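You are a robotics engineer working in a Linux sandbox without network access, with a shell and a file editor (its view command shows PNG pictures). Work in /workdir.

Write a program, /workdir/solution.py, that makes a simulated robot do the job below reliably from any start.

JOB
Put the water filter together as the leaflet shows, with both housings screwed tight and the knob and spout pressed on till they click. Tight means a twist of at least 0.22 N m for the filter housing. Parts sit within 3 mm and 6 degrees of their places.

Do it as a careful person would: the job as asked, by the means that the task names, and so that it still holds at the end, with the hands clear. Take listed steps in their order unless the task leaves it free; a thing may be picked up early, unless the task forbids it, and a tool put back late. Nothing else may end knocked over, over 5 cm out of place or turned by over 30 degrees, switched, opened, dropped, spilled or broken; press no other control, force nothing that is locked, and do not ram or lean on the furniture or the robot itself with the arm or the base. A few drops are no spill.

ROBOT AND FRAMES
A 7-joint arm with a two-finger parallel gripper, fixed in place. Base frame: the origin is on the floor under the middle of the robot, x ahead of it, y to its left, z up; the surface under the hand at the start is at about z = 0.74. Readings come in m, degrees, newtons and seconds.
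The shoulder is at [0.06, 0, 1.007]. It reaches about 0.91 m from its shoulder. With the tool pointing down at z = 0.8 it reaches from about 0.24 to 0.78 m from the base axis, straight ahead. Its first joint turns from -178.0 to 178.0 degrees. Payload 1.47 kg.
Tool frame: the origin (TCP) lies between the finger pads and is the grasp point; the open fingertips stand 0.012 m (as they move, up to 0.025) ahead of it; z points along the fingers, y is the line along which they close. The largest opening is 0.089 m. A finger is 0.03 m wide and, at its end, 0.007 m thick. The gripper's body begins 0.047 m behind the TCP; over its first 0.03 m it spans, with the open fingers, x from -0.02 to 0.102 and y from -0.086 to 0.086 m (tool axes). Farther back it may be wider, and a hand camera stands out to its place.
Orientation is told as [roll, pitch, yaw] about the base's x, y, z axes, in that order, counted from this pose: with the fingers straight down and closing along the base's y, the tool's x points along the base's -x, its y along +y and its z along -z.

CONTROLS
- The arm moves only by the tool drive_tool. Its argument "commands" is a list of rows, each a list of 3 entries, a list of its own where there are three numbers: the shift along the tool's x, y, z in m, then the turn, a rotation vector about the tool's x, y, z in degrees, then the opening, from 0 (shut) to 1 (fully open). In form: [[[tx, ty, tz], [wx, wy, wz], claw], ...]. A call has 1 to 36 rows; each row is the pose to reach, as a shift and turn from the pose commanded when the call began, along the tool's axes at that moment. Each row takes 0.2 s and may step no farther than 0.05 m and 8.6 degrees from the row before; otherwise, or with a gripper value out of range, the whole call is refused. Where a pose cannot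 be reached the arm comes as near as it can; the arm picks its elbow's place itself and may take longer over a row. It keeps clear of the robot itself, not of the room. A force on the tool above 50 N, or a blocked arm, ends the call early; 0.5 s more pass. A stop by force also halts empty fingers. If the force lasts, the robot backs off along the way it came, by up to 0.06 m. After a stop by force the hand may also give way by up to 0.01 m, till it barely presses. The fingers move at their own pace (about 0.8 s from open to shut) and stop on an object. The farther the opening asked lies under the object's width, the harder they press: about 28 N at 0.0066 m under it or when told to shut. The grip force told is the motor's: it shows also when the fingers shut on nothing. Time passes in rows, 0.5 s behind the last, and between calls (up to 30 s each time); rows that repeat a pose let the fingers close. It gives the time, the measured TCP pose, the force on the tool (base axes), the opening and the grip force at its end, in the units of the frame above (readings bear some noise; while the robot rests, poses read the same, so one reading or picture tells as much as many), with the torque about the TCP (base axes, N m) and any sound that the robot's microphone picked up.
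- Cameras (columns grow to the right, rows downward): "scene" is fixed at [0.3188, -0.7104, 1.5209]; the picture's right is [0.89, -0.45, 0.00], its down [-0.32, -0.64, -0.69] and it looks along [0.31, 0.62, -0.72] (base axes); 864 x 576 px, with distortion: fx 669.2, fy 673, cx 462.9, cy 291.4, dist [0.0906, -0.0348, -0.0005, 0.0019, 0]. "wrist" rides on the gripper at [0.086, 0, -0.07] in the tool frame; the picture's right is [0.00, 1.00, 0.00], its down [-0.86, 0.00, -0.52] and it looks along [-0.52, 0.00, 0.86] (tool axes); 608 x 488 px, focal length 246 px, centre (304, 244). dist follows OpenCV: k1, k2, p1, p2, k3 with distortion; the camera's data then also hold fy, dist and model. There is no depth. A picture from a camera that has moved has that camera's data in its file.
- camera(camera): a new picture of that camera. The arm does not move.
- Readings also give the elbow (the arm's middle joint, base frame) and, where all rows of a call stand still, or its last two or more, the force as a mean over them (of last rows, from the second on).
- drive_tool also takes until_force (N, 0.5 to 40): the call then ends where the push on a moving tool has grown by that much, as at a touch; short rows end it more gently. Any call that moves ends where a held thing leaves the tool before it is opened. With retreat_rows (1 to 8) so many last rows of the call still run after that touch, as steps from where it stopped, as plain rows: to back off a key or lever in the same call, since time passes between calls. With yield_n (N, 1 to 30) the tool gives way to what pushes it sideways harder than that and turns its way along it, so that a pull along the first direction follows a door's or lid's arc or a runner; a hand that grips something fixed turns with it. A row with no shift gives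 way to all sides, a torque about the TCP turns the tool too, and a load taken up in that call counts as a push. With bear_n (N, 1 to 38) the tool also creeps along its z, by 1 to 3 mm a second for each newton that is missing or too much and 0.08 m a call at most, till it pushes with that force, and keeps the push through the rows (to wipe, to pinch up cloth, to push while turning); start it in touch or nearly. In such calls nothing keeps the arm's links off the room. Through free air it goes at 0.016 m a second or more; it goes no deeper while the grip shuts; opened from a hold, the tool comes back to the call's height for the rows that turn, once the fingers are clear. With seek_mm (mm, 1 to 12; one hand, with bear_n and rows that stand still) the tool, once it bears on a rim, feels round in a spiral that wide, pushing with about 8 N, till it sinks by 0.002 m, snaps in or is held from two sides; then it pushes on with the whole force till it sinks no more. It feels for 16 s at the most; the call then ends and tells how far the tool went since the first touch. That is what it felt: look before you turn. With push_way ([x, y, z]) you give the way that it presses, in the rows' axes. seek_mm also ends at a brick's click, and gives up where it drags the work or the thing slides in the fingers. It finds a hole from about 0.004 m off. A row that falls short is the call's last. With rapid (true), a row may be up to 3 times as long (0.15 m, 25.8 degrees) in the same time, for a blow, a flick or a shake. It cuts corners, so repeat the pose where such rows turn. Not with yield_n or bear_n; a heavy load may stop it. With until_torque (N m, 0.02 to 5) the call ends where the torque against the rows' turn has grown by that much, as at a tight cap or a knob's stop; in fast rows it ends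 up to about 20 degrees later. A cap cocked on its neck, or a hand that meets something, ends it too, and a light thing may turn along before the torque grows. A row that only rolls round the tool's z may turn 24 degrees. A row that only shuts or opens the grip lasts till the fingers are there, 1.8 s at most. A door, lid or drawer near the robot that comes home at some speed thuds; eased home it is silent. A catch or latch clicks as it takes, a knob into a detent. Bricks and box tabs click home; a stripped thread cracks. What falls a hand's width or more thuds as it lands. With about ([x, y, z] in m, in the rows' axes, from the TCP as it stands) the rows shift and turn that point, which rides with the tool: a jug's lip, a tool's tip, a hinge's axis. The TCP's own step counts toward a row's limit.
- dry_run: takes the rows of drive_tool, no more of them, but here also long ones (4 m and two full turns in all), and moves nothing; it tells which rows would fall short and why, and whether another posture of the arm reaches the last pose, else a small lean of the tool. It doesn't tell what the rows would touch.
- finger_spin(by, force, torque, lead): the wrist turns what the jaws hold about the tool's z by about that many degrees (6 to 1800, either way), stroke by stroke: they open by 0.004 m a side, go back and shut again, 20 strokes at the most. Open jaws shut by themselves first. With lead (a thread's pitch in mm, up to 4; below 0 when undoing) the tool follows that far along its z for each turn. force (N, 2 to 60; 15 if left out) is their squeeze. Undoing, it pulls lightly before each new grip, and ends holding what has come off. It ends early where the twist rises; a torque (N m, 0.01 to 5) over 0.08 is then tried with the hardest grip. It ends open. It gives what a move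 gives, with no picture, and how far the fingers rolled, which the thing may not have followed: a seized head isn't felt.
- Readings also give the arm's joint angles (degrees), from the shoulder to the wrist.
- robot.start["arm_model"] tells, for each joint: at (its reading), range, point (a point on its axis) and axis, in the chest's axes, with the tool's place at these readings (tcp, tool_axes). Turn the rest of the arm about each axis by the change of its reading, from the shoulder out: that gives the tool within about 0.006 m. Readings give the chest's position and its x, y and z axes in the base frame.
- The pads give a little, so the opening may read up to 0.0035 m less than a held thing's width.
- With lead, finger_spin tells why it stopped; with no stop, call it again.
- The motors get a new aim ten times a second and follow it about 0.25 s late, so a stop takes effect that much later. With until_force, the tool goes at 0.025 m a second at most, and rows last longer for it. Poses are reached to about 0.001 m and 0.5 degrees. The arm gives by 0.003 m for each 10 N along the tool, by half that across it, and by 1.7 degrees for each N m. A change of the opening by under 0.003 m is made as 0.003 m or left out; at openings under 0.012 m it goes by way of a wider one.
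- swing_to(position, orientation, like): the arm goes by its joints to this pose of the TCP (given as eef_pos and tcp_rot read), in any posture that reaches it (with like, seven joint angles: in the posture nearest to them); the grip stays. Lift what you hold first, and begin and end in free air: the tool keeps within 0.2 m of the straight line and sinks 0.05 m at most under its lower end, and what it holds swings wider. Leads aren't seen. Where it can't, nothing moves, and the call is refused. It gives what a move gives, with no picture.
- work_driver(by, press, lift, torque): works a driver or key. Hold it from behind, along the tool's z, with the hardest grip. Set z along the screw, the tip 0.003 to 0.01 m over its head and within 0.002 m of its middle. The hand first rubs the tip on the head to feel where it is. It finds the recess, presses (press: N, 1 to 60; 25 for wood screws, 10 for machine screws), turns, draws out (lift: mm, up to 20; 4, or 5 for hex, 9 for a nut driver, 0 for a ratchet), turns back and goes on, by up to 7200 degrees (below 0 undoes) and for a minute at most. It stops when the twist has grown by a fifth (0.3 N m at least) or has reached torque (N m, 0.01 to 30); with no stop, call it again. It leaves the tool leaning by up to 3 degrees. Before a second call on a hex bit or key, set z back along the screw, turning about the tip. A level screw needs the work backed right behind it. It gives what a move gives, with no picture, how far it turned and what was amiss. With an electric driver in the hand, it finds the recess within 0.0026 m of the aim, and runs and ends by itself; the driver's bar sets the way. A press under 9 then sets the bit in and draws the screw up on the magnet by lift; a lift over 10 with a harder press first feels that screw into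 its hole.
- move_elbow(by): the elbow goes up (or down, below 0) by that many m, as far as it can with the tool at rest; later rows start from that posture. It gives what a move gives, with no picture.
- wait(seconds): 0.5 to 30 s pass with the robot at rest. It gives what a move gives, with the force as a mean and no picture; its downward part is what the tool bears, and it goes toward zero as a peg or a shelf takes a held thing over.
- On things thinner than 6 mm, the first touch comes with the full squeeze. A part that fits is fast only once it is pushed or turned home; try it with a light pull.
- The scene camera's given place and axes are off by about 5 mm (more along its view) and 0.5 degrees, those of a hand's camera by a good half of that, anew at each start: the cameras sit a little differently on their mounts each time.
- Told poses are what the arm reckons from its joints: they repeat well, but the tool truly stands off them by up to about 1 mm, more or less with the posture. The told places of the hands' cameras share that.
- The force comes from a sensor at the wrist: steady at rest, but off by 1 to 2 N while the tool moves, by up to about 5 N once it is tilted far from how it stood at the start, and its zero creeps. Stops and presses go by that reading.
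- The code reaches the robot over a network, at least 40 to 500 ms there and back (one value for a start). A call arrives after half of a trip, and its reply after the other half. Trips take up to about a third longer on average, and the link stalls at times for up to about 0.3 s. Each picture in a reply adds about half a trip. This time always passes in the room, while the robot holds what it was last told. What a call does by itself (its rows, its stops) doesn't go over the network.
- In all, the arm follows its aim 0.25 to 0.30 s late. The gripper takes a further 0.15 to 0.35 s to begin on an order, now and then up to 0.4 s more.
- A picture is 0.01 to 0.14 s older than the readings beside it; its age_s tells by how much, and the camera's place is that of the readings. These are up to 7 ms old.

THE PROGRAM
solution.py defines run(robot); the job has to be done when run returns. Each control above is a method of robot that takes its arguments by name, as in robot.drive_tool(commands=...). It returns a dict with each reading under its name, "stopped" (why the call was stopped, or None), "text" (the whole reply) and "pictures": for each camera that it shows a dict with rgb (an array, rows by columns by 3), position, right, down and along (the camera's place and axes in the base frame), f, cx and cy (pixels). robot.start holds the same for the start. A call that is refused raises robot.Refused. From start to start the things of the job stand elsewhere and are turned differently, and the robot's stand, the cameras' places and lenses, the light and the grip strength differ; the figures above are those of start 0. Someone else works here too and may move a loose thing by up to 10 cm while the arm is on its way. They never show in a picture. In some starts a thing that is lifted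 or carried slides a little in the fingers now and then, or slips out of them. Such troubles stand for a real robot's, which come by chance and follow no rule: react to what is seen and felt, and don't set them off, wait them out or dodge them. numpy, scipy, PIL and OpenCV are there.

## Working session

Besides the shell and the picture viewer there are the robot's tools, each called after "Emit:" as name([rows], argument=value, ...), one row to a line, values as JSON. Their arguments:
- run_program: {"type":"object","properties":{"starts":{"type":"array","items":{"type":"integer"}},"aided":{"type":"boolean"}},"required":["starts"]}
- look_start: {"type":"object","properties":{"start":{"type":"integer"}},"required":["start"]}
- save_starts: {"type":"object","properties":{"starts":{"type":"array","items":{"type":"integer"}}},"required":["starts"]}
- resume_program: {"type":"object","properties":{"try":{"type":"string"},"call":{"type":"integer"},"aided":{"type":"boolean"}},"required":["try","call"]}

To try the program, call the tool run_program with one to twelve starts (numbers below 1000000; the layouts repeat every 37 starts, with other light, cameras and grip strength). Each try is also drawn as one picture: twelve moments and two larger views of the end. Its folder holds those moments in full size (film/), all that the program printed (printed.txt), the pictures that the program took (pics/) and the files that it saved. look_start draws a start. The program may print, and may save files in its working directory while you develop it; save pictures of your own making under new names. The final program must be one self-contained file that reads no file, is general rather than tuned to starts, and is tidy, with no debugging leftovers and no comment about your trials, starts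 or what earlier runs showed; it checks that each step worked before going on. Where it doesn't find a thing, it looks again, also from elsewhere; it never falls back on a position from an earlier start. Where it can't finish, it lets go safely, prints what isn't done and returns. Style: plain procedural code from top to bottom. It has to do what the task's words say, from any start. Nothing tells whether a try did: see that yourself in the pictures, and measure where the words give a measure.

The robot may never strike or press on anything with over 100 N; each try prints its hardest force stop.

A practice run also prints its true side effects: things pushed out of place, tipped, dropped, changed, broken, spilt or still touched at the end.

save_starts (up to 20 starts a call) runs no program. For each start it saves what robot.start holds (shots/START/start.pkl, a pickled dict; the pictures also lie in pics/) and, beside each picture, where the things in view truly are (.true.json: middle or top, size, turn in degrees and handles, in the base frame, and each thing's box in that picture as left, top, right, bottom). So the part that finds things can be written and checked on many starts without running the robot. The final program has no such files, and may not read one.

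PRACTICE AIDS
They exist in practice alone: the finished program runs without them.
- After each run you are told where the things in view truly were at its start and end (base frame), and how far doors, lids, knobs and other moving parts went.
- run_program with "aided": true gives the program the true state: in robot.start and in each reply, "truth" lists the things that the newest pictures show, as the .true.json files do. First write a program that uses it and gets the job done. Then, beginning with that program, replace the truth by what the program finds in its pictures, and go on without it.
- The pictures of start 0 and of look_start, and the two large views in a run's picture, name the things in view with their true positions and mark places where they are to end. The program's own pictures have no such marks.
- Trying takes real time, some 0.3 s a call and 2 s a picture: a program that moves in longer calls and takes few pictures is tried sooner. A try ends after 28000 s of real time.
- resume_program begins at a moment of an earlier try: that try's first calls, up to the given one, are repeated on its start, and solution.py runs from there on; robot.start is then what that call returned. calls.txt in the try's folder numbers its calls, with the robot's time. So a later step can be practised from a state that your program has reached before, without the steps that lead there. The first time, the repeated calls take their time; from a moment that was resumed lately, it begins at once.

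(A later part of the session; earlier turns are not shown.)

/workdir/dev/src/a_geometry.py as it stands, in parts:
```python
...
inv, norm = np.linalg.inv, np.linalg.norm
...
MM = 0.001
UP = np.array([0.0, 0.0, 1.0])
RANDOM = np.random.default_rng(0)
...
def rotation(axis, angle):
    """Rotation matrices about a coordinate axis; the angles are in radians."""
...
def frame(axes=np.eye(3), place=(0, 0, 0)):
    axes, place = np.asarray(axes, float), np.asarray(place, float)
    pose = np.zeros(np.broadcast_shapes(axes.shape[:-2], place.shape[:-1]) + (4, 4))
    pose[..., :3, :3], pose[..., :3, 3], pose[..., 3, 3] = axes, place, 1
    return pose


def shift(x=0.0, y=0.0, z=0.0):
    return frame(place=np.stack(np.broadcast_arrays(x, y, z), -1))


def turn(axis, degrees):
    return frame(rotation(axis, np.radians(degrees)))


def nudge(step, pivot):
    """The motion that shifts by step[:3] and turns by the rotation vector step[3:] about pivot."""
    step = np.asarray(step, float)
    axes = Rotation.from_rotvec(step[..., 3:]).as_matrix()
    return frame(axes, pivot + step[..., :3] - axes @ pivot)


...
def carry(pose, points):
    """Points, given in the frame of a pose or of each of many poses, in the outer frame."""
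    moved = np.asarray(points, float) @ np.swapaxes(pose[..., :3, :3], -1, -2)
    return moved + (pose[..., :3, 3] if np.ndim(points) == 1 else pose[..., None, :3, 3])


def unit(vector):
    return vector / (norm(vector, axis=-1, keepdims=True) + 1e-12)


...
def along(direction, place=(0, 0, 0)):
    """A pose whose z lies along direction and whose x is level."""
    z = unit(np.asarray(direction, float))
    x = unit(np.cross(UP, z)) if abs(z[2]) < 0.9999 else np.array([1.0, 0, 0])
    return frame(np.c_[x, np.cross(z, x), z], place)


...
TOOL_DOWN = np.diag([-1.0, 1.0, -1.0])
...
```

```bash
cd /workdir/dev/src; cat > b_things.py <<'E'
# ---------------------------------------------------------------- shapes (given in mm)

def box(middle, size, colour, tip=np.eye(4)):
    return dict(pose=shift(*np.multiply(middle, MM)) @ tip, half=np.multiply(size, MM / 2), bore=None, colour=colour)


def rod(start, end, radius, colour, bore=0.0):
    start, end = np.multiply(start, MM), np.multiply(end, MM)
    half = np.array([radius * MM, radius * MM, norm(end - start) / 2])
    return dict(pose=along(end - start, (start + end) / 2), half=half, bore=bore * MM, colour=colour)


def post(x, y, low, high, radius, colour, bore=0.0):
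    return rod((x, y, low), (x, y, high), radius, colour, bore)


OUTER_BOSS, INNER_BOSS, SPOUT_HOLE, STEM = (0, 92), (0, 4), (18, -66), (-18, -110)
BASE_TOP = 28
HOOK = [(0, 0, 50), (0, 0, 131), (3, 0, 142), (11, 0, 150), (22, 0, 153),
        (30, 0, 153), (41, 0, 150), (49, 0, 142), (52, 0, 131), (52, 0, 121)]
SHAPES = {
    "base": [box((0, 0, 13.65), (99.3, 279.1, 27.3), "white"),
             post(*OUTER_BOSS, 28, 40.5, 22, "white"), post(*OUTER_BOSS, 40.5, 62, 7, "white"),
             post(*INNER_BOSS, 28, 40.5, 22, "white"), post(*INNER_BOSS, 40.5, 62, 7, "white"),
             post(*SPOUT_HOLE, 27.3, 27.6, 6.6, "hole"), post(*STEM, 28, 42, 3, "metal"),
             box((0, 0, 2), (24, 320, 4), None)],
    "leaflet": [box((75, 0, 129), (297, 420, 3), "paper", turn(Y, -60)), box((95, 0, 2), (185, 420, 4), None)],
    "rack": [box((0, 0, 2), (58, 165, 4), "wood"),
             box((12.5, 0, 8), (8, 150, 8), "wood"), box((-12.5, 0, 8), (8, 150, 8), "wood")],
    "block": [box((0, 0, 12), (40, 40, 24), "wood")],
    "ring": [post(0, 0, 0, 4, 28, "red", bore=22.35)],
    "white cartridge": [post(0, 0, 0, 95, 19, "white", bore=7.5)],
    "black cartridge": [post(0, 0, 0, 95, 19, "black", bore=7.5)],
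    "housing": [post(0, 0, 0, 14, 28, "deep blue", bore=22.5), post(0, 0, 14, 110, 27, "blue", bore=22.5),
                post(0, 0, 110, 114, 28, "deep blue"), post(0, 0, 114, 134, 16.2, "deep blue")],
    "knob": [post(0, 0, 0, 22, 15, "teal")],
    "spout": [post(0, 0, 0, 16, 6, "black"), post(0, 0, 16, 50, 14, "metal")]
             + [rod(a, b, 4.2, "metal") for a, b in zip(HOOK, HOOK[1:])],
}
CAMERA_MOUNT = frame(np.c_[[0, 1, 0], [-0.8557, 0, -0.5174], [-0.5174, 0, 0.8557]], (0.086, 0, -0.07))
FULL_OPENING = 0.0889


def fingertip(opening):
    """How far the fingertips stand ahead of the TCP."""
    return 0.012 + 0.055 * (np.sqrt(1 - ((opening / 2 - 0.009) / 0.055) ** 2) - 0.7644)


def hand_shape(opening):
    inner, tip = opening / MM / 2, fingertip(opening) / MM
    solids = [box((0, 0, -62), (48, 96, 30), None), box((0, 0, -113), (72, 100, 74), None),
              box((-45, 0, -95), (26, 34, 36), None), box((93, 0, -80), (32, 28, 32), None),
              rod((37, 0, -118), (88, 0, -85), 8, None), post(0, 0, -200, -150, 42, None),
              box((0, 0, -170), (36, 130, 36), None)]
    for side in (1, -1):
        solids += [box((0, side * (inner + 3.5), tip - 20), (30, 7, 40), None),
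                   box((0, side * (inner + 9.5), tip - 24), (16, 6.5, 34), None),
                   box((0, side * (inner + 11), tip - 47), (27, 19, 15), None),
                   rod((0, side * (inner + 14), tip - 50), (0, side * (inner + 33), tip - 80), 9, None),
                   rod((0, side * (inner + 9), tip - 50), (0, side * 20, -62), 11, None)]
    return solids


def place(solids, pose):
    return [dict(solid, pose=pose @ solid["pose"]) for solid in solids]


def balls(solids, grain=0.012):
    """Spheres that line the solids from within, as rows of x, y, z and radius."""
    rows = []
    for solid in solids:
        half, bore = solid["half"], solid["bore"]
        radius = min(half.min(), grain, (half[0] - bore) / 2 if bore else 1)
        pitch = max(2 * radius, 0.6 * grain)
        steps = [np.linspace(radius - h, h - radius, int(np.ceil(2 * (h - radius) / pitch - 1e-6)) + 1) for h in half]
        if bore is None:
            points = np.stack(np.meshgrid(*steps), -1).reshape(-1, 3)
        else:
            count = max(int(np.ceil(2 * np.pi * (half[0] - radius) / pitch)), 1)
            circle = rotation(Z, np.arange(count) * 2 * np.pi / count) @ [half[0] - radius, 0, 0]
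            points = (circle[:, None] + steps[2][:, None] * UP).reshape(-1, 3)
        rows.append(np.c_[carry(solid["pose"], points), np.full(len(points), radius)])
    return np.vstack(rows)


def hand_balls(opening):
    corners = [(x, side * (opening / 2 + y), fingertip(opening), 0)
               for x in (-0.015, 0.015) for y in (0, 0.007) for side in (1, -1)]
    return np.vstack([balls(hand_shape(opening), 0.018), corners])


def distance(solids, points, limit=0.06):
    """The signed distance from each point to the nearest solid, at most limit."""
    flat = np.asarray(points, np.float32).reshape(-1, 3)
    nearest = np.full(len(flat), limit, np.float32)
    x, y, z = np.ascontiguousarray(flat.T)
    for solid in solids:
        axes, middle, half = solid["pose"][:3, :3], solid["pose"][:3, 3], solid["half"]
        low, high = middle - np.abs(axes) @ half - limit, middle + np.abs(axes) @ half + limit
        near = np.flatnonzero((z < high[2]) & (x > low[0]) & (x < high[0]) & (y > low[1]) & (y < high[1]))
        if len(near):
            a, b, c = np.abs(axes.T @ (flat[near] - middle).T)
            if solid["bore"] is None:
                gaps = np.array([a - half[0], b - half[1], c - half[2]])
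            else:
                radial = np.hypot(a, b)
                gaps = np.array([np.maximum(radial - half[0], (solid["bore"] or -1) - radial), c - half[2]])
            signed = norm(np.maximum(gaps, 0), axis=0) + np.minimum(gaps.max(0), 0)
            nearest[near] = np.minimum(nearest[near], signed)
    return nearest.reshape(np.shape(points)[:-1])


# ---------------------------------------------------------------- what is known of the table

KIND = {"base": "base", "leaflet": "leaflet", "rack": "rack", "block": "block",
        "first housing": "housing", "second housing": "housing", "knob": "knob",
        "first ring": "ring", "second ring": "ring", "black cartridge": "black cartridge",
        "white cartridge": "white cartridge", "spout": "spout"}
BALLS = {kind: balls([s for s in solids if s["colour"]], 0.015) for kind, solids in SHAPES.items()}
MIDDLE = {kind: (b[:, :3].min(0) + b[:, :3].max(0)) / 2 for kind, b in BALLS.items()}
THINGS = {}
STATE = dict(table=0.74, top=None, camera=CAMERA_MOUNT, green=np.array([120.0, 135, 105]),
             reading=None, aim=None, claw=1.0, held=None, fitted=set())


def middle_of(name):
    return carry(THINGS[name], MIDDLE[KIND[name]])


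def solids_of(name):
    return place(SHAPES[KIND[name]], THINGS[name])


def obstacles(*but):
    return [solid for name in THINGS if name not in but for solid in solids_of(name)]


def clearance(spheres, poses, solids, limit=0.03):
    """The least gap between the spheres, carried to each pose, and the solids or the table."""
    points = carry(poses, spheres[:, :3])
    gaps = np.minimum(distance(solids, points, limit + spheres[:, 3].max()), points[..., 2] - STATE["table"])
    return np.minimum((gaps - spheres[:, 3]).min(-1), limit)


def on_table(points):
    """How far inside the table's edge the points lie."""
    edges = unit(np.roll(STATE["top"], -1, 0) - STATE["top"])
    offsets = points[..., None, :2] - STATE["top"]
    return (edges[:, 0] * offsets[..., 1] - edges[:, 1] * offsets[..., 0]).min(-1)


def rest_poses(kind):
    """The ways a thing can rest on a level top, with its middle over the origin."""
    tips = [np.eye(4)]
    if kind in ("white cartridge", "black cartridge", "housing", "knob"):
        tips.append(turn(X, 90))
    if kind == "spout":
        tips = [turn(X, 93.6) @ turn(Y, 0), turn(X, 93.6) @ turn(Z, 180)]
    poses = []
    for tip in tips:
        points = carry(tip, BALLS[kind][:, :3])
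        x, y, _ = carry(tip, MIDDLE[kind])
        poses.append(shift(-x, -y, -(points[:, 2] - BALLS[kind][:, 3]).min()) @ tip)
    return poses


E
cat > c_vision.py <<'E'
# ---------------------------------------------------------------- pictures

def ramp(value, low, high):
    return np.clip((value - low) / (high - low), 0, 1)


def colour_maps(rgb):
    """How well each pixel fits each colour, judged against the green of the table."""
    soft = cv2.GaussianBlur(rgb, (0, 0), 0.7)
    pixels = soft[:400:3, ::3].reshape(-1, 3) + 1
    greenness = np.log(pixels[:, 1] ** 2 / (pixels[:, 0] * pixels[:, 2]))
    table = pixels[(greenness > 0.22) & (greenness < 0.6) & (pixels[:, 1] > 35) & (pixels[:, 1] > pixels[:, 2])]
    if len(table) > 0.1 * len(pixels):
        STATE["green"] = np.median(table, 0)
    logs = np.log(0.9 * soft / STATE["green"].astype(np.float32) + 0.1)
    red, blue, light = logs[..., 0] - logs[..., 1], logs[..., 2] - logs[..., 1], logs.mean(2)
    maps = {"blue": ramp(blue - red, 0.12, 0.24) * ramp(blue + 0.5 * red, 0.02, 0.1),
            "teal": ramp(-red - 0.7 * blue, 0.12, 0.28),
            "red": ramp(red, 0.42, 0.55),
            "black": ramp(-light, 0.55, 0.8) * ramp(-np.hypot(red, blue), -0.45, -0.3)}
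    maps["deep blue"] = maps["blue"] * ramp(blue, 0.3, 0.48)
    maps["wood"] = ramp(red - blue, 0.25, 0.38) * (1 - 0.5 * maps["red"])
    plain = ramp(-np.abs(red - blue), -0.22, -0.12)
    grey = ramp(red + blue, 0.1, 0.2) * plain
    maps["white"] = grey * ramp(light, -0.5, -0.25)
    maps["hole"] = ramp(-light, -0.1, 0.2)
    sparkle = ramp(np.abs(light - cv2.medianBlur(light, 5)), 0.06, 0.2)
    maps["metal"] = np.maximum.reduce([grey, maps["black"], plain * sparkle])
    maps["green"] = ramp(-np.hypot(red, blue), -0.13, -0.07) * (1 - maps["black"])
    maps["paper"] = np.maximum(maps["white"], 0.5 - 0.5 * maps["green"])
    return maps


def make_view(picture, tool, opening):
    rgb = picture["rgb"].astype(np.float32)
    maps = colour_maps(rgb)
    return dict(maps=maps, image=cv2.GaussianBlur(rgb, (0, 0), 0.5) / STATE["green"].astype(np.float32),
                tool=tool, hand=place(hand_shape(opening), tool), size=rgb.shape[:2],
                focal=picture["f"], centre=np.array([picture["cx"], picture["cy"]]))


def project(view, points):
    """The pixels of points; those behind the camera fall far outside the picture."""
    local = carry(inv(view["tool"] @ STATE["camera"]), points)
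    return local[..., :2] / np.maximum(local[..., 2:], 0.002) * view["focal"] + view["centre"]


def sample(image, pixels):
    """The nearest pixel's value, and zero outside the picture."""
    column, row = np.moveaxis(np.rint(np.clip(pixels, -1, 9999)).astype(np.int32), -1, 0)
    inside = (column >= 0) & (row >= 0) & (column < image.shape[1]) & (row < image.shape[0])
    return image[row * inside, column * inside] * inside


def outline(view, solids, grow):
    """A mask of the pixels that the solids cover, grown by some pixels."""
    mask = np.zeros(view["size"], np.uint8)
    camera = view["tool"] @ STATE["camera"]
    for solid in solids:
        if solid["bore"] is None:
            rim = np.array([[1, 1, 0], [1, -1, 0], [-1, -1, 0], [-1, 1, 0]])
        else:
            rim = rotation(Z, np.arange(16) * np.pi / 8) @ [1, 0, 0]
        ends = [carry(solid["pose"], (rim + side * UP) * solid["half"]) for side in (1, -1)]
        points = np.vstack([ends[0] + (ends[1] - ends[0]) * share for share in np.linspace(0, 1, 5)]
                           + [end + (np.roll(end, 1, 0) - end) * share for end in ends for share in (0.25, 0.5, 0.75)])
        points = points[(points - camera[:3, 3]) @ camera[:3, 2] > 0.008]
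        if len(points) > 2:
            cv2.fillConvexPoly(mask, cv2.convexHull(np.rint(project(view, points)).astype(np.int32)), 1)
    return cv2.dilate(mask, np.ones((2 * grow + 1,) * 2, np.uint8)).astype(bool)


def hidden(solids, eye, points):
    """Whether a solid stands between the eye and each point."""
    rays = eye - points
    steps = np.r_[np.arange(0.002, 0.03, 0.003), np.arange(0.03, 0.2, 0.006)]
    lengths = np.minimum(steps, norm(rays, axis=-1)[..., None] - 0.035)
    probes = points[..., None, :] + lengths[..., None] * unit(rays)[..., None, :]
    return distance(solids, probes, 0.001).min(-1) < -0.0003


def find_table(views):
    """The outline of the green top, counter-clockwise."""
    grid = np.stack(np.meshgrid(np.arange(-0.4, 1.3, 0.01), np.arange(-1.3, 1.3, 0.01), [STATE["table"]]), -1)[:, :, 0]
    green = np.max([sample(view["maps"]["green"] * ~outline(view, view["hand"], 25), project(view, grid))
                    for view in views], 0)
    green = cv2.morphologyEx((green > 0.6).astype(np.uint8), cv2.MORPH_OPEN, np.ones((5, 5), np.uint8))
    _, labels, stats, _ = cv2.connectedComponentsWithStats(green)
    points = grid[labels == 1 + np.argmax(stats[1:, cv2.CC_STAT_AREA])][:, :2]
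    return cv2.convexHull(points.astype(np.float32))[:, 0].astype(float)


# ---------------------------------------------------------------- finding a thing by its colours

def marks_of(kind):
    """Points that have to show a colour (sign 1) or must not show it (sign -1), with their weight."""
    groups = {}
    for solid in SHAPES[kind]:
        if solid["colour"]:
            small = min(solid["half"].max(), solid["half"][0])
            groups.setdefault(solid["colour"], []).append(balls([solid], np.clip(small / 5, 0.003, 0.006))[:, :3])
    marks = []
    for colour, parts in groups.items():
        count = 70 if kind != "base" or colour == "white" else 6
        share = np.sqrt([len(part) for part in parts])
        picked = [part[RANDOM.permutation(len(part))[:int(np.ceil(count * s / share.sum()))]]
                  for part, s in zip(parts, share)]
        marks.append((colour, np.vstack(picked), 0.25 if len(groups) > 1 and colour in ("hole", "black") else 1.0))
    return marks


def halo_of(kind, rest):
    """Points on the top close around a resting thing, in the thing's frame."""
    solids = place(SHAPES[kind], rest)
    spheres = balls(solids)
    size = np.abs(spheres[:, :2]).max() + 0.04
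    points = np.c_[RANDOM.uniform(-size, size, (20000, 2)), np.zeros(20000)]
    gaps = np.min([distance(solids, points + height * UP) for height in (0.002, 0.014, 0.028)], 0)
    return carry(inv(rest), points[(gaps > 0.006) & (gaps < 0.012)][:40])


MARKS = {kind: marks_of(kind) for kind in SHAPES}
RESTS = {kind: [(rest, halo_of(kind, rest)) for rest in rest_poses(kind)] for kind in SHAPES}


def evidence(name, view, grow=0):
    """Per colour, a vote from -1 to 1 at each pixel, and how much each pixel can tell."""
    kind = KIND[name]
    colours = {colour for colour, _, _ in MARKS[kind]}
    blind, covered = list(view["hand"]), []
    for other in THINGS:
        if other != name:
            theirs = {colour for colour, _, _ in MARKS[KIND[other]]}
            alike = kind == "spout" and theirs & {"white", "black"} or theirs & (colours - {"metal"} | {"paper"})
            (blind if alike else covered).extend(solids_of(other))
    seen = ~outline(view, blind, 3)
    weight = np.where(outline(view, covered, 1), 0.3, 1).astype(np.float32) * seen
    votes = {}
    for colour in colours:
        fits = cv2.dilate(view["maps"][colour] * seen, np.ones((2 * grow + 1,) * 2, np.uint8))
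        votes[colour] = fits * seen - (1 - fits) * weight, fits * seen + (1 - fits) * weight
    return votes


def agreement(name, views, votes, poses, halo=None):
    """How well the pictures agree with each pose of a thing, from -1 to 1, and how much of it they show."""
    marks = MARKS[KIND[name]]
    total = sum(weight for _, _, weight in marks)
    score, shown = 0, 0
    for colour, points, weight in marks:
        points = carry(poses, points)
        for view, vote in zip(views, votes):
            pixels = project(view, points)
            score += sample(vote[colour][0], pixels).mean(-1) * weight / total
            shown += sample(vote[colour][1], pixels).mean(-1) * weight / total
    if halo is not None:
        colour, points = max(marks, key=lambda mark: (mark[2], len(mark[1])))[0], carry(poses, halo)
        for view, vote in zip(views, votes):
            score -= 0.6 * np.maximum(sample(vote[colour][0], project(view, points)), 0).mean(-1)
    return score / (shown + 0.3), shown


def support(name, points):
    """The height of the level top under each point."""
    height = np.full(points.shape[:-1], STATE["table"])
    for other, half, top in (("rack", (0.02, 0.085), 0.012), ("base", (0.05, 0.14), BASE_TOP * MM)):
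        if other in THINGS and KIND[name] not in ("base", "leaflet", "rack", "block"):
            over = (np.abs(carry(inv(THINGS[other]), points)[..., :2]) < half).all(-1)
            height[over] = STATE["table"] + top
    return height


def guesses(name, views, votes, rest, around, radius):
    """Poses of a resting thing, spread over the places where its colour shows."""
    kind = KIND[name]
    colour, points, _ = max(MARKS[kind], key=lambda mark: (mark[2], len(mark[1])))
    size = norm(BALLS[kind][:, :3] - MIDDLE[kind], axis=1).max()
    steps = np.arange(-radius, radius, max(0.004, size / 18))
    grid = np.stack(np.meshgrid(around[0] + steps, around[1] + steps, [0.0]), -1).reshape(-1, 3)
    grid = grid[on_table(grid) > -0.02]
    grid[:, 2] = support(name, grid)
    anchor = carry(rest, [0, 0, 0.033] if kind == "spout" else points[0] if kind == "ring" else MIDDLE[kind])
    fits = sum(sample(vote[colour][0], project(view, grid + anchor[2] * UP)) for view, vote in zip(views, votes))
    grid = grid[fits > 0.2]
    poses = frame(place=grid)[:, None] @ turn(Z, np.arange(0, 360, 6.0 if kind == "spout" else 9.0)) @ shift(*-anchor[:2]) @ rest
    poses = poses.reshape(-1, 4, 4)
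    poses = poses[RANDOM.permutation(len(poses))[:20000]]
    middles = carry(poses, MIDDLE[kind])
    poses[:, 2, 3] += support(name, middles) - (middles[:, 2] - carry(rest, MIDDLE[kind])[2])
    return poses


def climb(name, views, votes, pose, halo):
    """The pose nearby that agrees best with the pictures; a loose part may also lean or lie higher."""
    kind = KIND[name]
    size = max(norm(BALLS[kind][:, :3] - MIDDLE[kind], axis=1).max(), 0.025)
    pivot = carry(pose, MIDDLE[kind])
    lean = 0.0 if kind in ("base", "leaflet", "rack", "block") else 0.5
    spread = np.array([1, 1, lean, lean / size, lean / size, 1 / size]) * max(0.005, size / 20)
    best = np.zeros(6)
    for _ in range(7):
        steps = best + spread * RANDOM.normal(size=(120, 6)) * (np.arange(120) > 0)[:, None]
        steps[1::2, 2:5] *= 0.3
        score = agreement(name, views, votes, nudge(steps, pivot) @ pose, halo)[0]
        score -= 0.1 * np.tanh(np.abs(steps[:, 2]) / 0.02 + norm(steps[:, 3:5], axis=1) * size / 0.02)
        best = steps[np.argsort(-score)[:6]].mean(0)
        spread *= 0.72
    return nudge(best, pivot) @ pose, score.max()


def search(name, views, around=(0.45, 0.0), radius=1.1):
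    """The pose of a thing that agrees best with the pictures, and that agreement."""
    kind = KIND[name]
    rough, votes = [evidence(name, view, 1) for view in views], [evidence(name, view) for view in views]
    found = [(None, -1.0)]
    for rest, halo in RESTS[kind]:
        poses = guesses(name, views, rough, rest, around, radius)
        if len(poses):
            score = agreement(name, views, rough, poses)[0]
            poses = poses[np.argsort(-score)[:2500]]
            poses = poses[np.argsort(-agreement(name, views, rough, poses, halo)[0])]
            tips = carry(poses, np.array([MIDDLE[kind], MARKS[kind][0][1][0]]))
            for _ in range(4):
                if len(poses):
                    found.append(climb(name, views, votes, poses[0], halo))
                    apart = norm(tips - tips[0], axis=-1)[:, :1 if kind in ("ring", "knob") else 2].max(1) > 0.025
                    poses, tips = poses[apart], tips[apart]
    return max(found, key=lambda item: item[1])


E
cat > /workdir/dev/t_coarse.py <<'E'
import sys,pickle,time,glob
src=''.join(open(f).read() for f in sorted(glob.glob('/workdir/dev/src/[a-c]_*.py')));exec(src)
np.set_printoptions(precision=3,suppress=True,linewidth=200)
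def tool_of(r): return frame(Rotation.from_euler('xyz',r['tcp_rot'],degrees=True).as_matrix()@TOOL_DOWN,r['eef_pos'])
def draw(view,rgb):
    a=rgb.copy()
    for n in THINGS:
        m=outline(view,solids_of(n),0).astype(np.uint8)
        cv2.drawContours(a,cv2.findContours(m,cv2.RETR_LIST,cv2.CHAIN_APPROX_NONE)[0],-1,(255,0,255),1)
    cv2.drawContours(a,cv2.findContours(outline(view,view['hand'],0).astype(np.uint8),cv2.RETR_LIST,cv2.CHAIN_APPROX_NONE)[0],-1,(255,255,0),1)
    return a
ims=[]
for s in sys.argv[1:]:
    L=pickle.load(open(glob.glob(f'/workdir/runs/015_start{s}/log.pkl')[0],'rb'));THINGS.clear()
    V=[make_view(l['pic'],tool_of(l['r']),l['r']['width']) for l in L]
    truth={(t['name'],tuple(t['centre'])) for l in L for t in l['truth']}
    STATE['top']=find_table(V);out=[];t0=time.time()
    for n in KIND:
        T,sc=search(n,V)
        if T is None: out.append(f'{n} NONE');continue
        THINGS[n]=T;c=[norm(np.array(p)-middle_of(n)) for m,p in truth if KIND[n] in m]
        out.append(f"{n[:1]+n.split()[-1][:4]} {sc:.2f}"+(f" e{min(c)*1e3:.0f}" if c else ''))
    print(s,f'{time.time()-t0:.0f}s',' | '.join(out))
    i=np.argmin([abs(project(v,middle_of('base'))[0]-304) for v in V]);ims.append(draw(V[i],L[i]['pic']['rgb']))
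while len(ims)%3: ims.append(ims[0]*0)
cv2.imwrite('/tmp/a.png',np.vstack([np.hstack(ims[i:i+3]) for i in range(0,min(6,len(ims)),3)])[...,::-1])
E
cd /workdir; python3 dev/t_coarse.py 1 5 6 7 10 11
```

```text
1 8s bbase 0.65 | lleaf 0.61 | rrack 0.76 | bbloc 0.80 | fhous 0.11 e18 | shous 0.05 e27 | kknob 0.78 e2 | fring 0.88 e4 | sring 0.88 e4 | bcart 0.57 | wcart 0.79 | sspou 0.64 e195
5 9s bbase 0.69 | lleaf 0.66 | rrack 0.68 | bbloc 0.83 | fhous 0.58 e15 | shous 0.31 e13 | kknob 0.80 e3 | fring 0.92 e2 | sring 0.91 e3 | bcart 0.79 | wcart 0.84 | sspou 0.54 e355
6 9s bbase 0.67 | lleaf 0.61 | rrack 0.73 | bbloc 0.83 | fhous 0.19 e9 | shous -0.06 e16 | kknob 0.84 e4 | fring 0.91 e3 | sring 0.91 e3 | bcart 0.56 | wcart 0.77 | sspou 0.57 e449
7 9s bbase 0.68 | lleaf 0.60 | rrack 0.74 | bbloc 0.83 | fhous 0.08 e19 | shous -0.01 e20 | kknob 0.85 e5 | fring 0.92 e4 | sring 0.92 e4 | bcart 0.60 | wcart 0.79 | sspou 0.59 e459
10 9s bbase 0.75 | lleaf 0.51 | rrack 0.75 | bbloc 0.83 | fhous 0.18 e37 | shous 0.15 e5 | kknob 0.87 e5 | fring 0.90 e5 | sring 0.88 e5 | bcart 0.70 | wcart 0.80 | sspou 0.46 e249
11 10s bbase 0.65 | lleaf 0.66 | rrack 0.73 | bbloc 0.83 | fhous 0.27 e12 | shous 0.23 e3 | kknob 0.77 e4 | fring 0.87 e5 | sring 0.86 e4 | bcart 0.66 | wcart 0.78 | sspou 0.54 e345
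```

View /tmp/a.png

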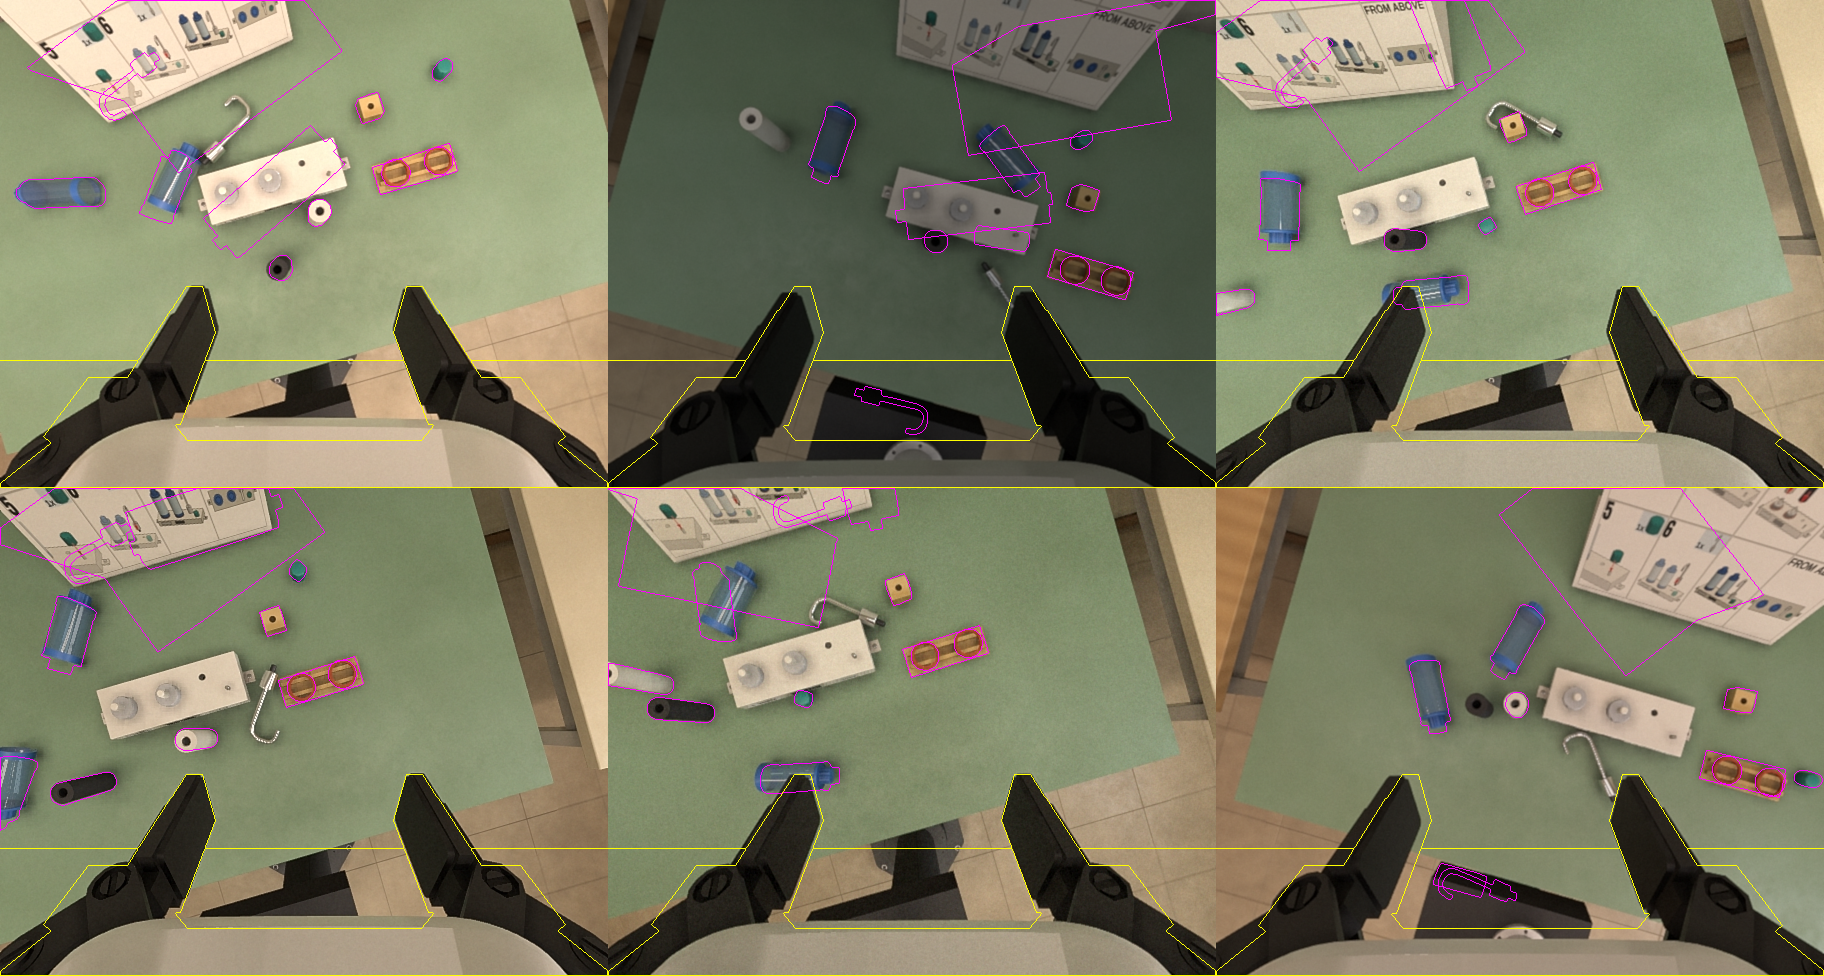

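```bash
cd /workdir; cat > /tmp/maps.py <<'E'
import sys,pickle,glob
exec(''.join(open(f).read() for f in sorted(glob.glob('/workdir/dev/src/[a-c]_*.py'))))
rows=[]
for f,i,sl in (('015_start7',2,np.s_[40:300,20:400]),('015_start5',1,np.s_[60:320,20:400]),('005_start0',1,np.s_[0:260,0:380])):
    rgb=pickle.load(open(f'/workdir/runs/{f}/log.pkl','rb'))[i]['pic']['rgb'];m=colour_maps(rgb.astype('f4'))
    g=lambda *k:(np.dstack([m[x] for x in k])*255).astype('u1')[sl]
    rows.append(np.hstack([rgb[sl],g('red','deep blue','blue'),g('white','black','teal'),g('metal','metal','wood'),g('green','green','paper')]))
cv2.imwrite('/tmp/a.png',np.vstack(rows)[...,::-1])
E
python3 /tmp/maps.py
```

```text
(no output)
```

View /tmp/a.png

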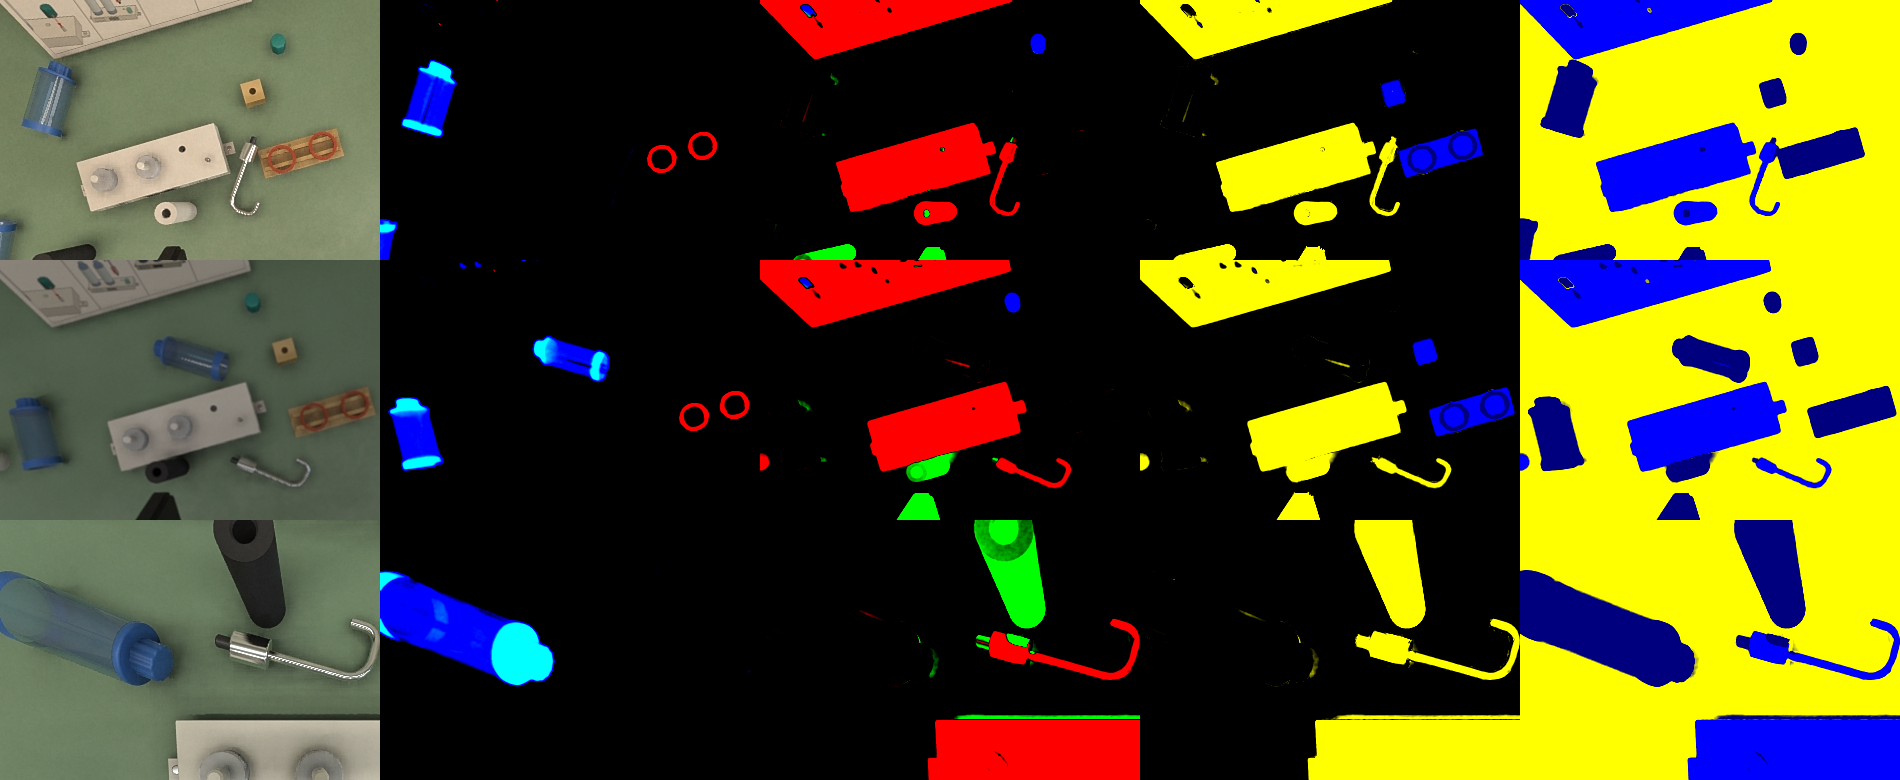

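```bash
cd /workdir/dev/src; python3 - <<'E'
s=open('b_things.py').read()
s=s.replace('''def balls(solids, grain=0.012):''','''def balls(solids, grain, spacing):''')
s=s.replace("pitch = max(2 * radius, 0.6 * grain)","pitch = max(2 * radius, spacing)")
s=s.replace("balls(hand_shape(opening), 0.018)","balls(hand_shape(opening), 0.018, 0.011)")
s=s.replace('''balls([s for s in solids if s["colour"]], 0.015)''','''balls([s for s in solids if s["colour"]], 0.015, 0.009)''')
s=s.replace('''    solids = [box((0, 0, -62), (48, 96, 30), None), box((0, 0, -113), (72, 100, 74), None),
              box((-45, 0, -95), (26, 34, 36), None), box((93, 0, -80), (32, 28, 32), None),
              rod((37, 0, -118), (88, 0, -85), 8, None), post(0, 0, -200, -150, 42, None),
              box((0, 0, -170), (36, 130, 36), None)]
''','''    solids = [box((0, 0, -62), (50, 96, 30), None)]
''')
s=s.replace('''FULL_OPENING = 0.0889
''','''FULL_OPENING = 0.0889
BACK_OF_HAND = [box((0, 0, -113), (72, 100, 74), None), box((-45, 0, -95), (26, 34, 36), None),
                box((93, 0, -80), (32, 28, 32), None), rod((37, 0, -118), (88, 0, -85), 8, None),
                post(0, 0, -200, -150, 42, None), box((0, 0, -170), (36, 130, 36), None)]
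''')
s=s.replace("balls(hand_shape(opening), 0.018, 0.011)","balls(hand_shape(opening) + BACK_OF_HAND, 0.018, 0.011)")
s=s.replace("turn(X, 93.6) @ turn(Y, 0), ","turn(X, 93.6), ")
open('b_things.py','w').write(s)
s=open('c_vision.py').read()
s=s.replace('''"black": ramp(-light, 0.55, 0.8)''','''"black": ramp(-light, 0.45, 0.7)''')
i=s.index('def marks_of')
s=s[:i]+'''def marks_of(kind):
    """Points of a thing that have to show a colour, as (colour, points, weight); the main colour comes first."""
    spacing = dict(base=0.03, leaflet=0.07, rack=0.025, housing=0.022, spout=0.014, ring=0.005).get(kind, 0.016)
    solids = SHAPES[kind][:1] if kind in ("base", "leaflet", "rack") else SHAPES[kind]
    groups = {}
    for solid in solids:
        groups.setdefault(solid["colour"], []).append(balls([solid], 0.002, spacing)[:, :3])
    marks = [(colour, np.vstack(parts), 0.15 if (kind, colour) == ("spout", "black") else 1.0)
             for colour, parts in groups.items()]
    if kind == "base":
        marks.append(("hole", np.array([SPOUT_HOLE + (BASE_TOP,)]) * MM, 0.15))
    if kind == "leaflet":
        marks.append(("green", np.c_[np.full(12, -0.012), np.linspace(-0.21, 0.21, 12), np.zeros(12)], 0.5))
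    return sorted(marks, key=lambda mark: -len(mark[1]))


MARKS = {kind: marks_of(kind) for kind in SHAPES}
SIZE = {kind: norm(BALLS[kind][:, :3] - MIDDLE[kind], axis=1).max() + 0.01 for kind in SHAPES}
LEVEL = ("base", "leaflet", "rack", "block")


def evidence(name, view, grow=0):
    """Per colour, a vote from -1 to 1 at each pixel, and how much each pixel can tell."""
    kind = KIND[name]
    colours = [colour for colour, _, _ in MARKS[kind]]
    alike = {"paper", colours[0]} | ({"white", "black"} if kind == "spout" else set())
    others = [other for other in THINGS if other != name]
    blind = [solid for other in others if MARKS[KIND[other]][0][0] in alike for solid in solids_of(other)]
    seen = ~outline(view, view["hand"], 8) & ~outline(view, blind, 3)
    rows, columns = np.mgrid[:view["size"][0]:4, :view["size"][1]:4]
    camera = view["tool"] @ STATE["camera"]
    rays = np.dstack([(np.dstack([columns, rows]) - view["centre"]) / view["focal"], rows * 0 + 1]) @ camera[:3, :3].T
    ground = camera[:3, 3] + rays * (STATE["table"] - camera[2, 3]) / np.minimum(rays[..., 2:], -1e-6)
    if kind in ("leaflet", "base", "rack", "block", "spout", "white cartridge", "black cartridge"):
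        seen &= cv2.resize((on_table(ground) > 0.01).astype(np.uint8), view["size"][::-1]) > 0
    against = np.where(outline(view, obstacles(name), 1), 0.3, 1).astype(np.float32) * seen
    votes = {}
    for colour in colours:
        fits = cv2.dilate(view["maps"][colour] * seen, np.ones((2 * grow + 1,) * 2, np.uint8)) * seen
        votes[colour] = np.dstack([fits - (1 - fits) * against, fits + (1 - fits) * against])
    return votes


def agreement(name, views, votes, poses):
    """How well the pictures agree with each pose of a thing, from -1 to 1, and how much of it they show."""
    marks = MARKS[KIND[name]]
    sums = sum(sample(vote[colour], project(view, carry(poses, points))).mean(-2) * weight
               for colour, points, weight in marks for view, vote in zip(views, votes))
    sums /= sum(weight for _, _, weight in marks)
    return sums[..., 0] / (sums[..., 1] + 0.3), sums[..., 1]


def support(name, points):
    """The height of the level top under each point."""
    height = np.full(points.shape[:-1], STATE["table"])
    for other, half, top in (("rack", (0.02, 0.085), 0.012), ("base", (0.05, 0.14), BASE_TOP * MM)):
        if other in THINGS and KIND[name] not in LEVEL:
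            height[(np.abs(carry(inv(THINGS[other]), points)[..., :2]) < half).all(-1)] += top
    return height


def guesses(name, views, votes, rest, around, radius):
    """Poses of a resting thing, spread over the places where its main colour shows."""
    kind = KIND[name]
    steps = np.arange(-radius, radius, max(0.004, SIZE[kind] / 18))
    grid = np.stack(np.meshgrid(around[0] + steps, around[1] + steps, [0.0]), -1).reshape(-1, 3)
    grid = grid[on_table(grid) > 0]
    anchor = dict(spout=(0, 0, 0.033), ring=(0.025, 0, 0.002), leaflet=(0.015, 0, 0.026)).get(kind, MIDDLE[kind])
    anchor = carry(rest, anchor)
    spots = grid + (support(name, grid) + anchor[2])[:, None] * UP
    fits = sum(sample(vote[MARKS[kind][0][0]], project(view, spots))[:, 0] for view, vote in zip(views, votes))
    yaws = turn(Z, np.arange(0, 360, 6.0 if SIZE[kind] > 0.07 else 15.0))
    poses = (frame(place=grid[fits > 0.2])[:, None] @ yaws @ shift(*-anchor[:2]) @ rest).reshape(-1, 4, 4)
    poses = poses[RANDOM.permutation(len(poses))[:30000]]
    poses[:, 2, 3] += support(name, carry(poses, MIDDLE[kind]))
    return poses


def climb(name, views, votes, pose):
    """The pose nearby that agrees best with the pictures; a part may also lean or lie higher."""
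    kind = KIND[name]
    size, pivot = SIZE[kind], carry(pose, MIDDLE[kind])
    lean = 0.0 if kind in LEVEL else 0.6
    spread = np.array([1, 1, lean, lean / size, lean / size, 1 / size]) * max(0.005, size / 15)
    best = np.zeros(6)
    for _ in range(8):
        steps = spread * RANDOM.normal(size=(120, 6))
        steps[::2, 2:5] *= 0.2
        steps += best
        score = agreement(name, views, votes, nudge(steps, pivot) @ pose)[0]
        score -= 0.1 * np.tanh((np.abs(steps[:, 2]) + norm(steps[:, 3:5], axis=1) * size) / 0.012)
        best = steps[np.argsort(-score)[:8]].mean(0)
        spread *= 0.75
    return nudge(best, pivot) @ pose, score.max()


def search(name, views, around=(0.45, 0.0), radius=1.1):
    """The poses of a thing that agree best with the pictures, as (pose, agreement), the best first."""
    kind = KIND[name]
    rough, votes = [evidence(name, view, 1) for view in views], [evidence(name, view) for view in views]
    found = []
    for rest in rest_poses(kind):
        poses = guesses(name, views, rough, rest, around, radius)
        if len(poses):
            poses = poses[np.argsort(-agreement(name, views, rough, poses)[0])]
        ends = np.array([MIDDLE[kind], MIDDLE[kind] + (0, 0.1 * (kind == "base"), 0.05)])
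        for _ in range(3):
            if len(poses):
                found.append(climb(name, views, votes, poses[0]))
                poses = poses[norm(carry(poses, ends) - carry(poses[0], ends), axis=-1).max(1) > 0.03]
    return sorted(found, key=lambda item: -item[1])


'''
s=s.replace("    return image[row * inside, column * inside] * inside\n","    values = image[row * inside, column * inside]\n    values[~inside] = 0\n    return values\n")
open('c_vision.py','w').write(s)
s=open('b_things.py').read()
s=s.replace('{"base": "base", "leaflet": "leaflet", ','{"leaflet": "leaflet", "base": "base", ')
open('b_things.py','w').write(s)
s=open('../t_coarse.py').read()
s=s.replace("T,sc=search(n,V)","F=search(n,V);T,sc=F[0] if F else (None,0)")
s=s.replace('''f"{n[:1]+n.split()[-1][:4]} {sc:.2f}"''','''f"{n[:1]+n.split()[-1][:4]} {sc:.2f}"+(f"/{F[1][1]:.2f}" if n in('base','spout','first housing','leaflet') else '')''')
open('../t_coarse.py','w').write(s)
E
cd /workdir; python3 dev/t_coarse.py 1 5 6 7 10 11 0 2 3 4 8 9
```

```text
1 10s lleaf 0.77/0.77 | bbase 0.83/0.77 | rrack 0.62 | bbloc 0.69 | fhous 0.45/0.41 e5 | shous 0.43 e4 | kknob 0.80 e2 | fring 0.86 e3 | sring 0.86 e2 | bcart 0.69 | wcart 0.85 | sspou 0.78/0.75 e253
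5 9s lleaf 0.86/0.77 | bbase 0.85/0.85 | rrack 0.69 | bbloc 0.78 | fhous 0.59/0.57 e4 | shous 0.56 e2 | kknob 0.88 e3 | fring 0.92 e2 | sring 0.91 e2 | bcart 0.90 | wcart 0.82 | sspou 0.54/0.29 e4
6 10s lleaf 0.86/0.79 | bbase 0.82/0.76 | rrack 0.60 | bbloc 0.82 | fhous 0.63/0.63 e8 | shous 0.61 e7 | kknob 0.78 e4 | fring 0.91 e3 | sring 0.91 e2 | bcart 0.84 | wcart 0.88 | sspou 0.42/0.37 e7
7 10s lleaf 0.77/0.76 | bbase 0.91/0.90 | rrack 0.67 | bbloc 0.79 | fhous 0.65/0.60 e4 | shous 0.60 e5 | kknob 0.88 e5 | fring 0.92 e3 | sring 0.91 e4 | bcart 0.84 | wcart 0.90 | sspou 0.50/0.28 e0
10 10s lleaf 0.81/0.74 | bbase 0.88/0.64 | rrack 0.71 | bbloc 0.78 | fhous 0.57/0.49 e9 | shous 0.49 e5 | kknob 0.87 e7 | fring 0.89 e5 | sring 0.89 e6 | bcart 0.85 | wcart 0.88 | sspou 0.51/0.45 e7
11 10s lleaf 0.87/0.78 | bbase 0.90/0.89 | rrack 0.53 | bbloc 0.77 | fhous 0.61/0.56 e6 | shous 0.56 e12 | kknob 0.79 e6 | fring 0.88 e4 | sring 0.85 e4 | bcart 0.70 | wcart 0.88 | sspou 0.63/0.52 e5
0 10s lleaf 0.78/0.75 | bbase 0.89/0.89 | rrack 0.64 | bbloc 0.79 | fhous 0.65/0.62 e1 | shous 0.62 e7 | kknob 0.89 e6 | fring 0.92 e5 | sring 0.91 e7 | bcart 0.90 | wcart 0.78 | sspou 0.56/0.44 e3
2 12s lleaf 0.80/0.80 | bbase 0.91/0.87 | rrack 0.61 | bbloc 0.77 | fhous 0.67/0.60 e6 | shous 0.59 e6 | kknob 0.88 e3 | fring 0.90 e2 | sring 0.89 e3 | bcart 0.66 | wcart 0.91 | sspou 0.80/0.79 e325
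3 10s lleaf 0.88/0.81 | bbase 0.91/0.91 | rrack 0.71 | bbloc 0.78 | fhous 0.62/0.54 e2 | shous 0.55 e2 | kknob 0.90 e4 | fring 0.92 e3 | sring 0.92 e3 | bcart 0.87 | wcart 0.81 | sspou 0.61/0.57 e14
4 9s lleaf 0.80/0.68 | bbase 0.86/0.76 | rrack 0.61 | bbloc 0.74 | fhous 0.59/0.53 e6 | shous 0.54 e3 | kknob 0.88 e4 | fring 0.91 e3 | sring 0.90 e3 | bcart 0.88 | wcart 0.86 | sspou 0.72/0.68 e12
8 9s lleaf 0.87/0.79 | bbase 0.68/0.56 | rrack 0.48 | bbloc 0.60 | fhous 0.52/0.46 e8 | shous 0.46 e2 | kknob 0.74 e7 | fring 0.85 e10 | sring 0.85 e11 | bcart 0.81 | wcart 0.76 | sspou 0.48/0.19 e8
9 9s lleaf 0.84/0.77 | bbase 0.88/0.87 | rrack 0.66 | bbloc 0.76 | fhous 0.61/0.59 e12 | shous 0.59 e13 | kknob 0.85 e8 | fring 0.89 e6 | sring 0.88 e7 | bcart 0.80 | wcart 0.91 | sspou 0.33/0.31 e9
```

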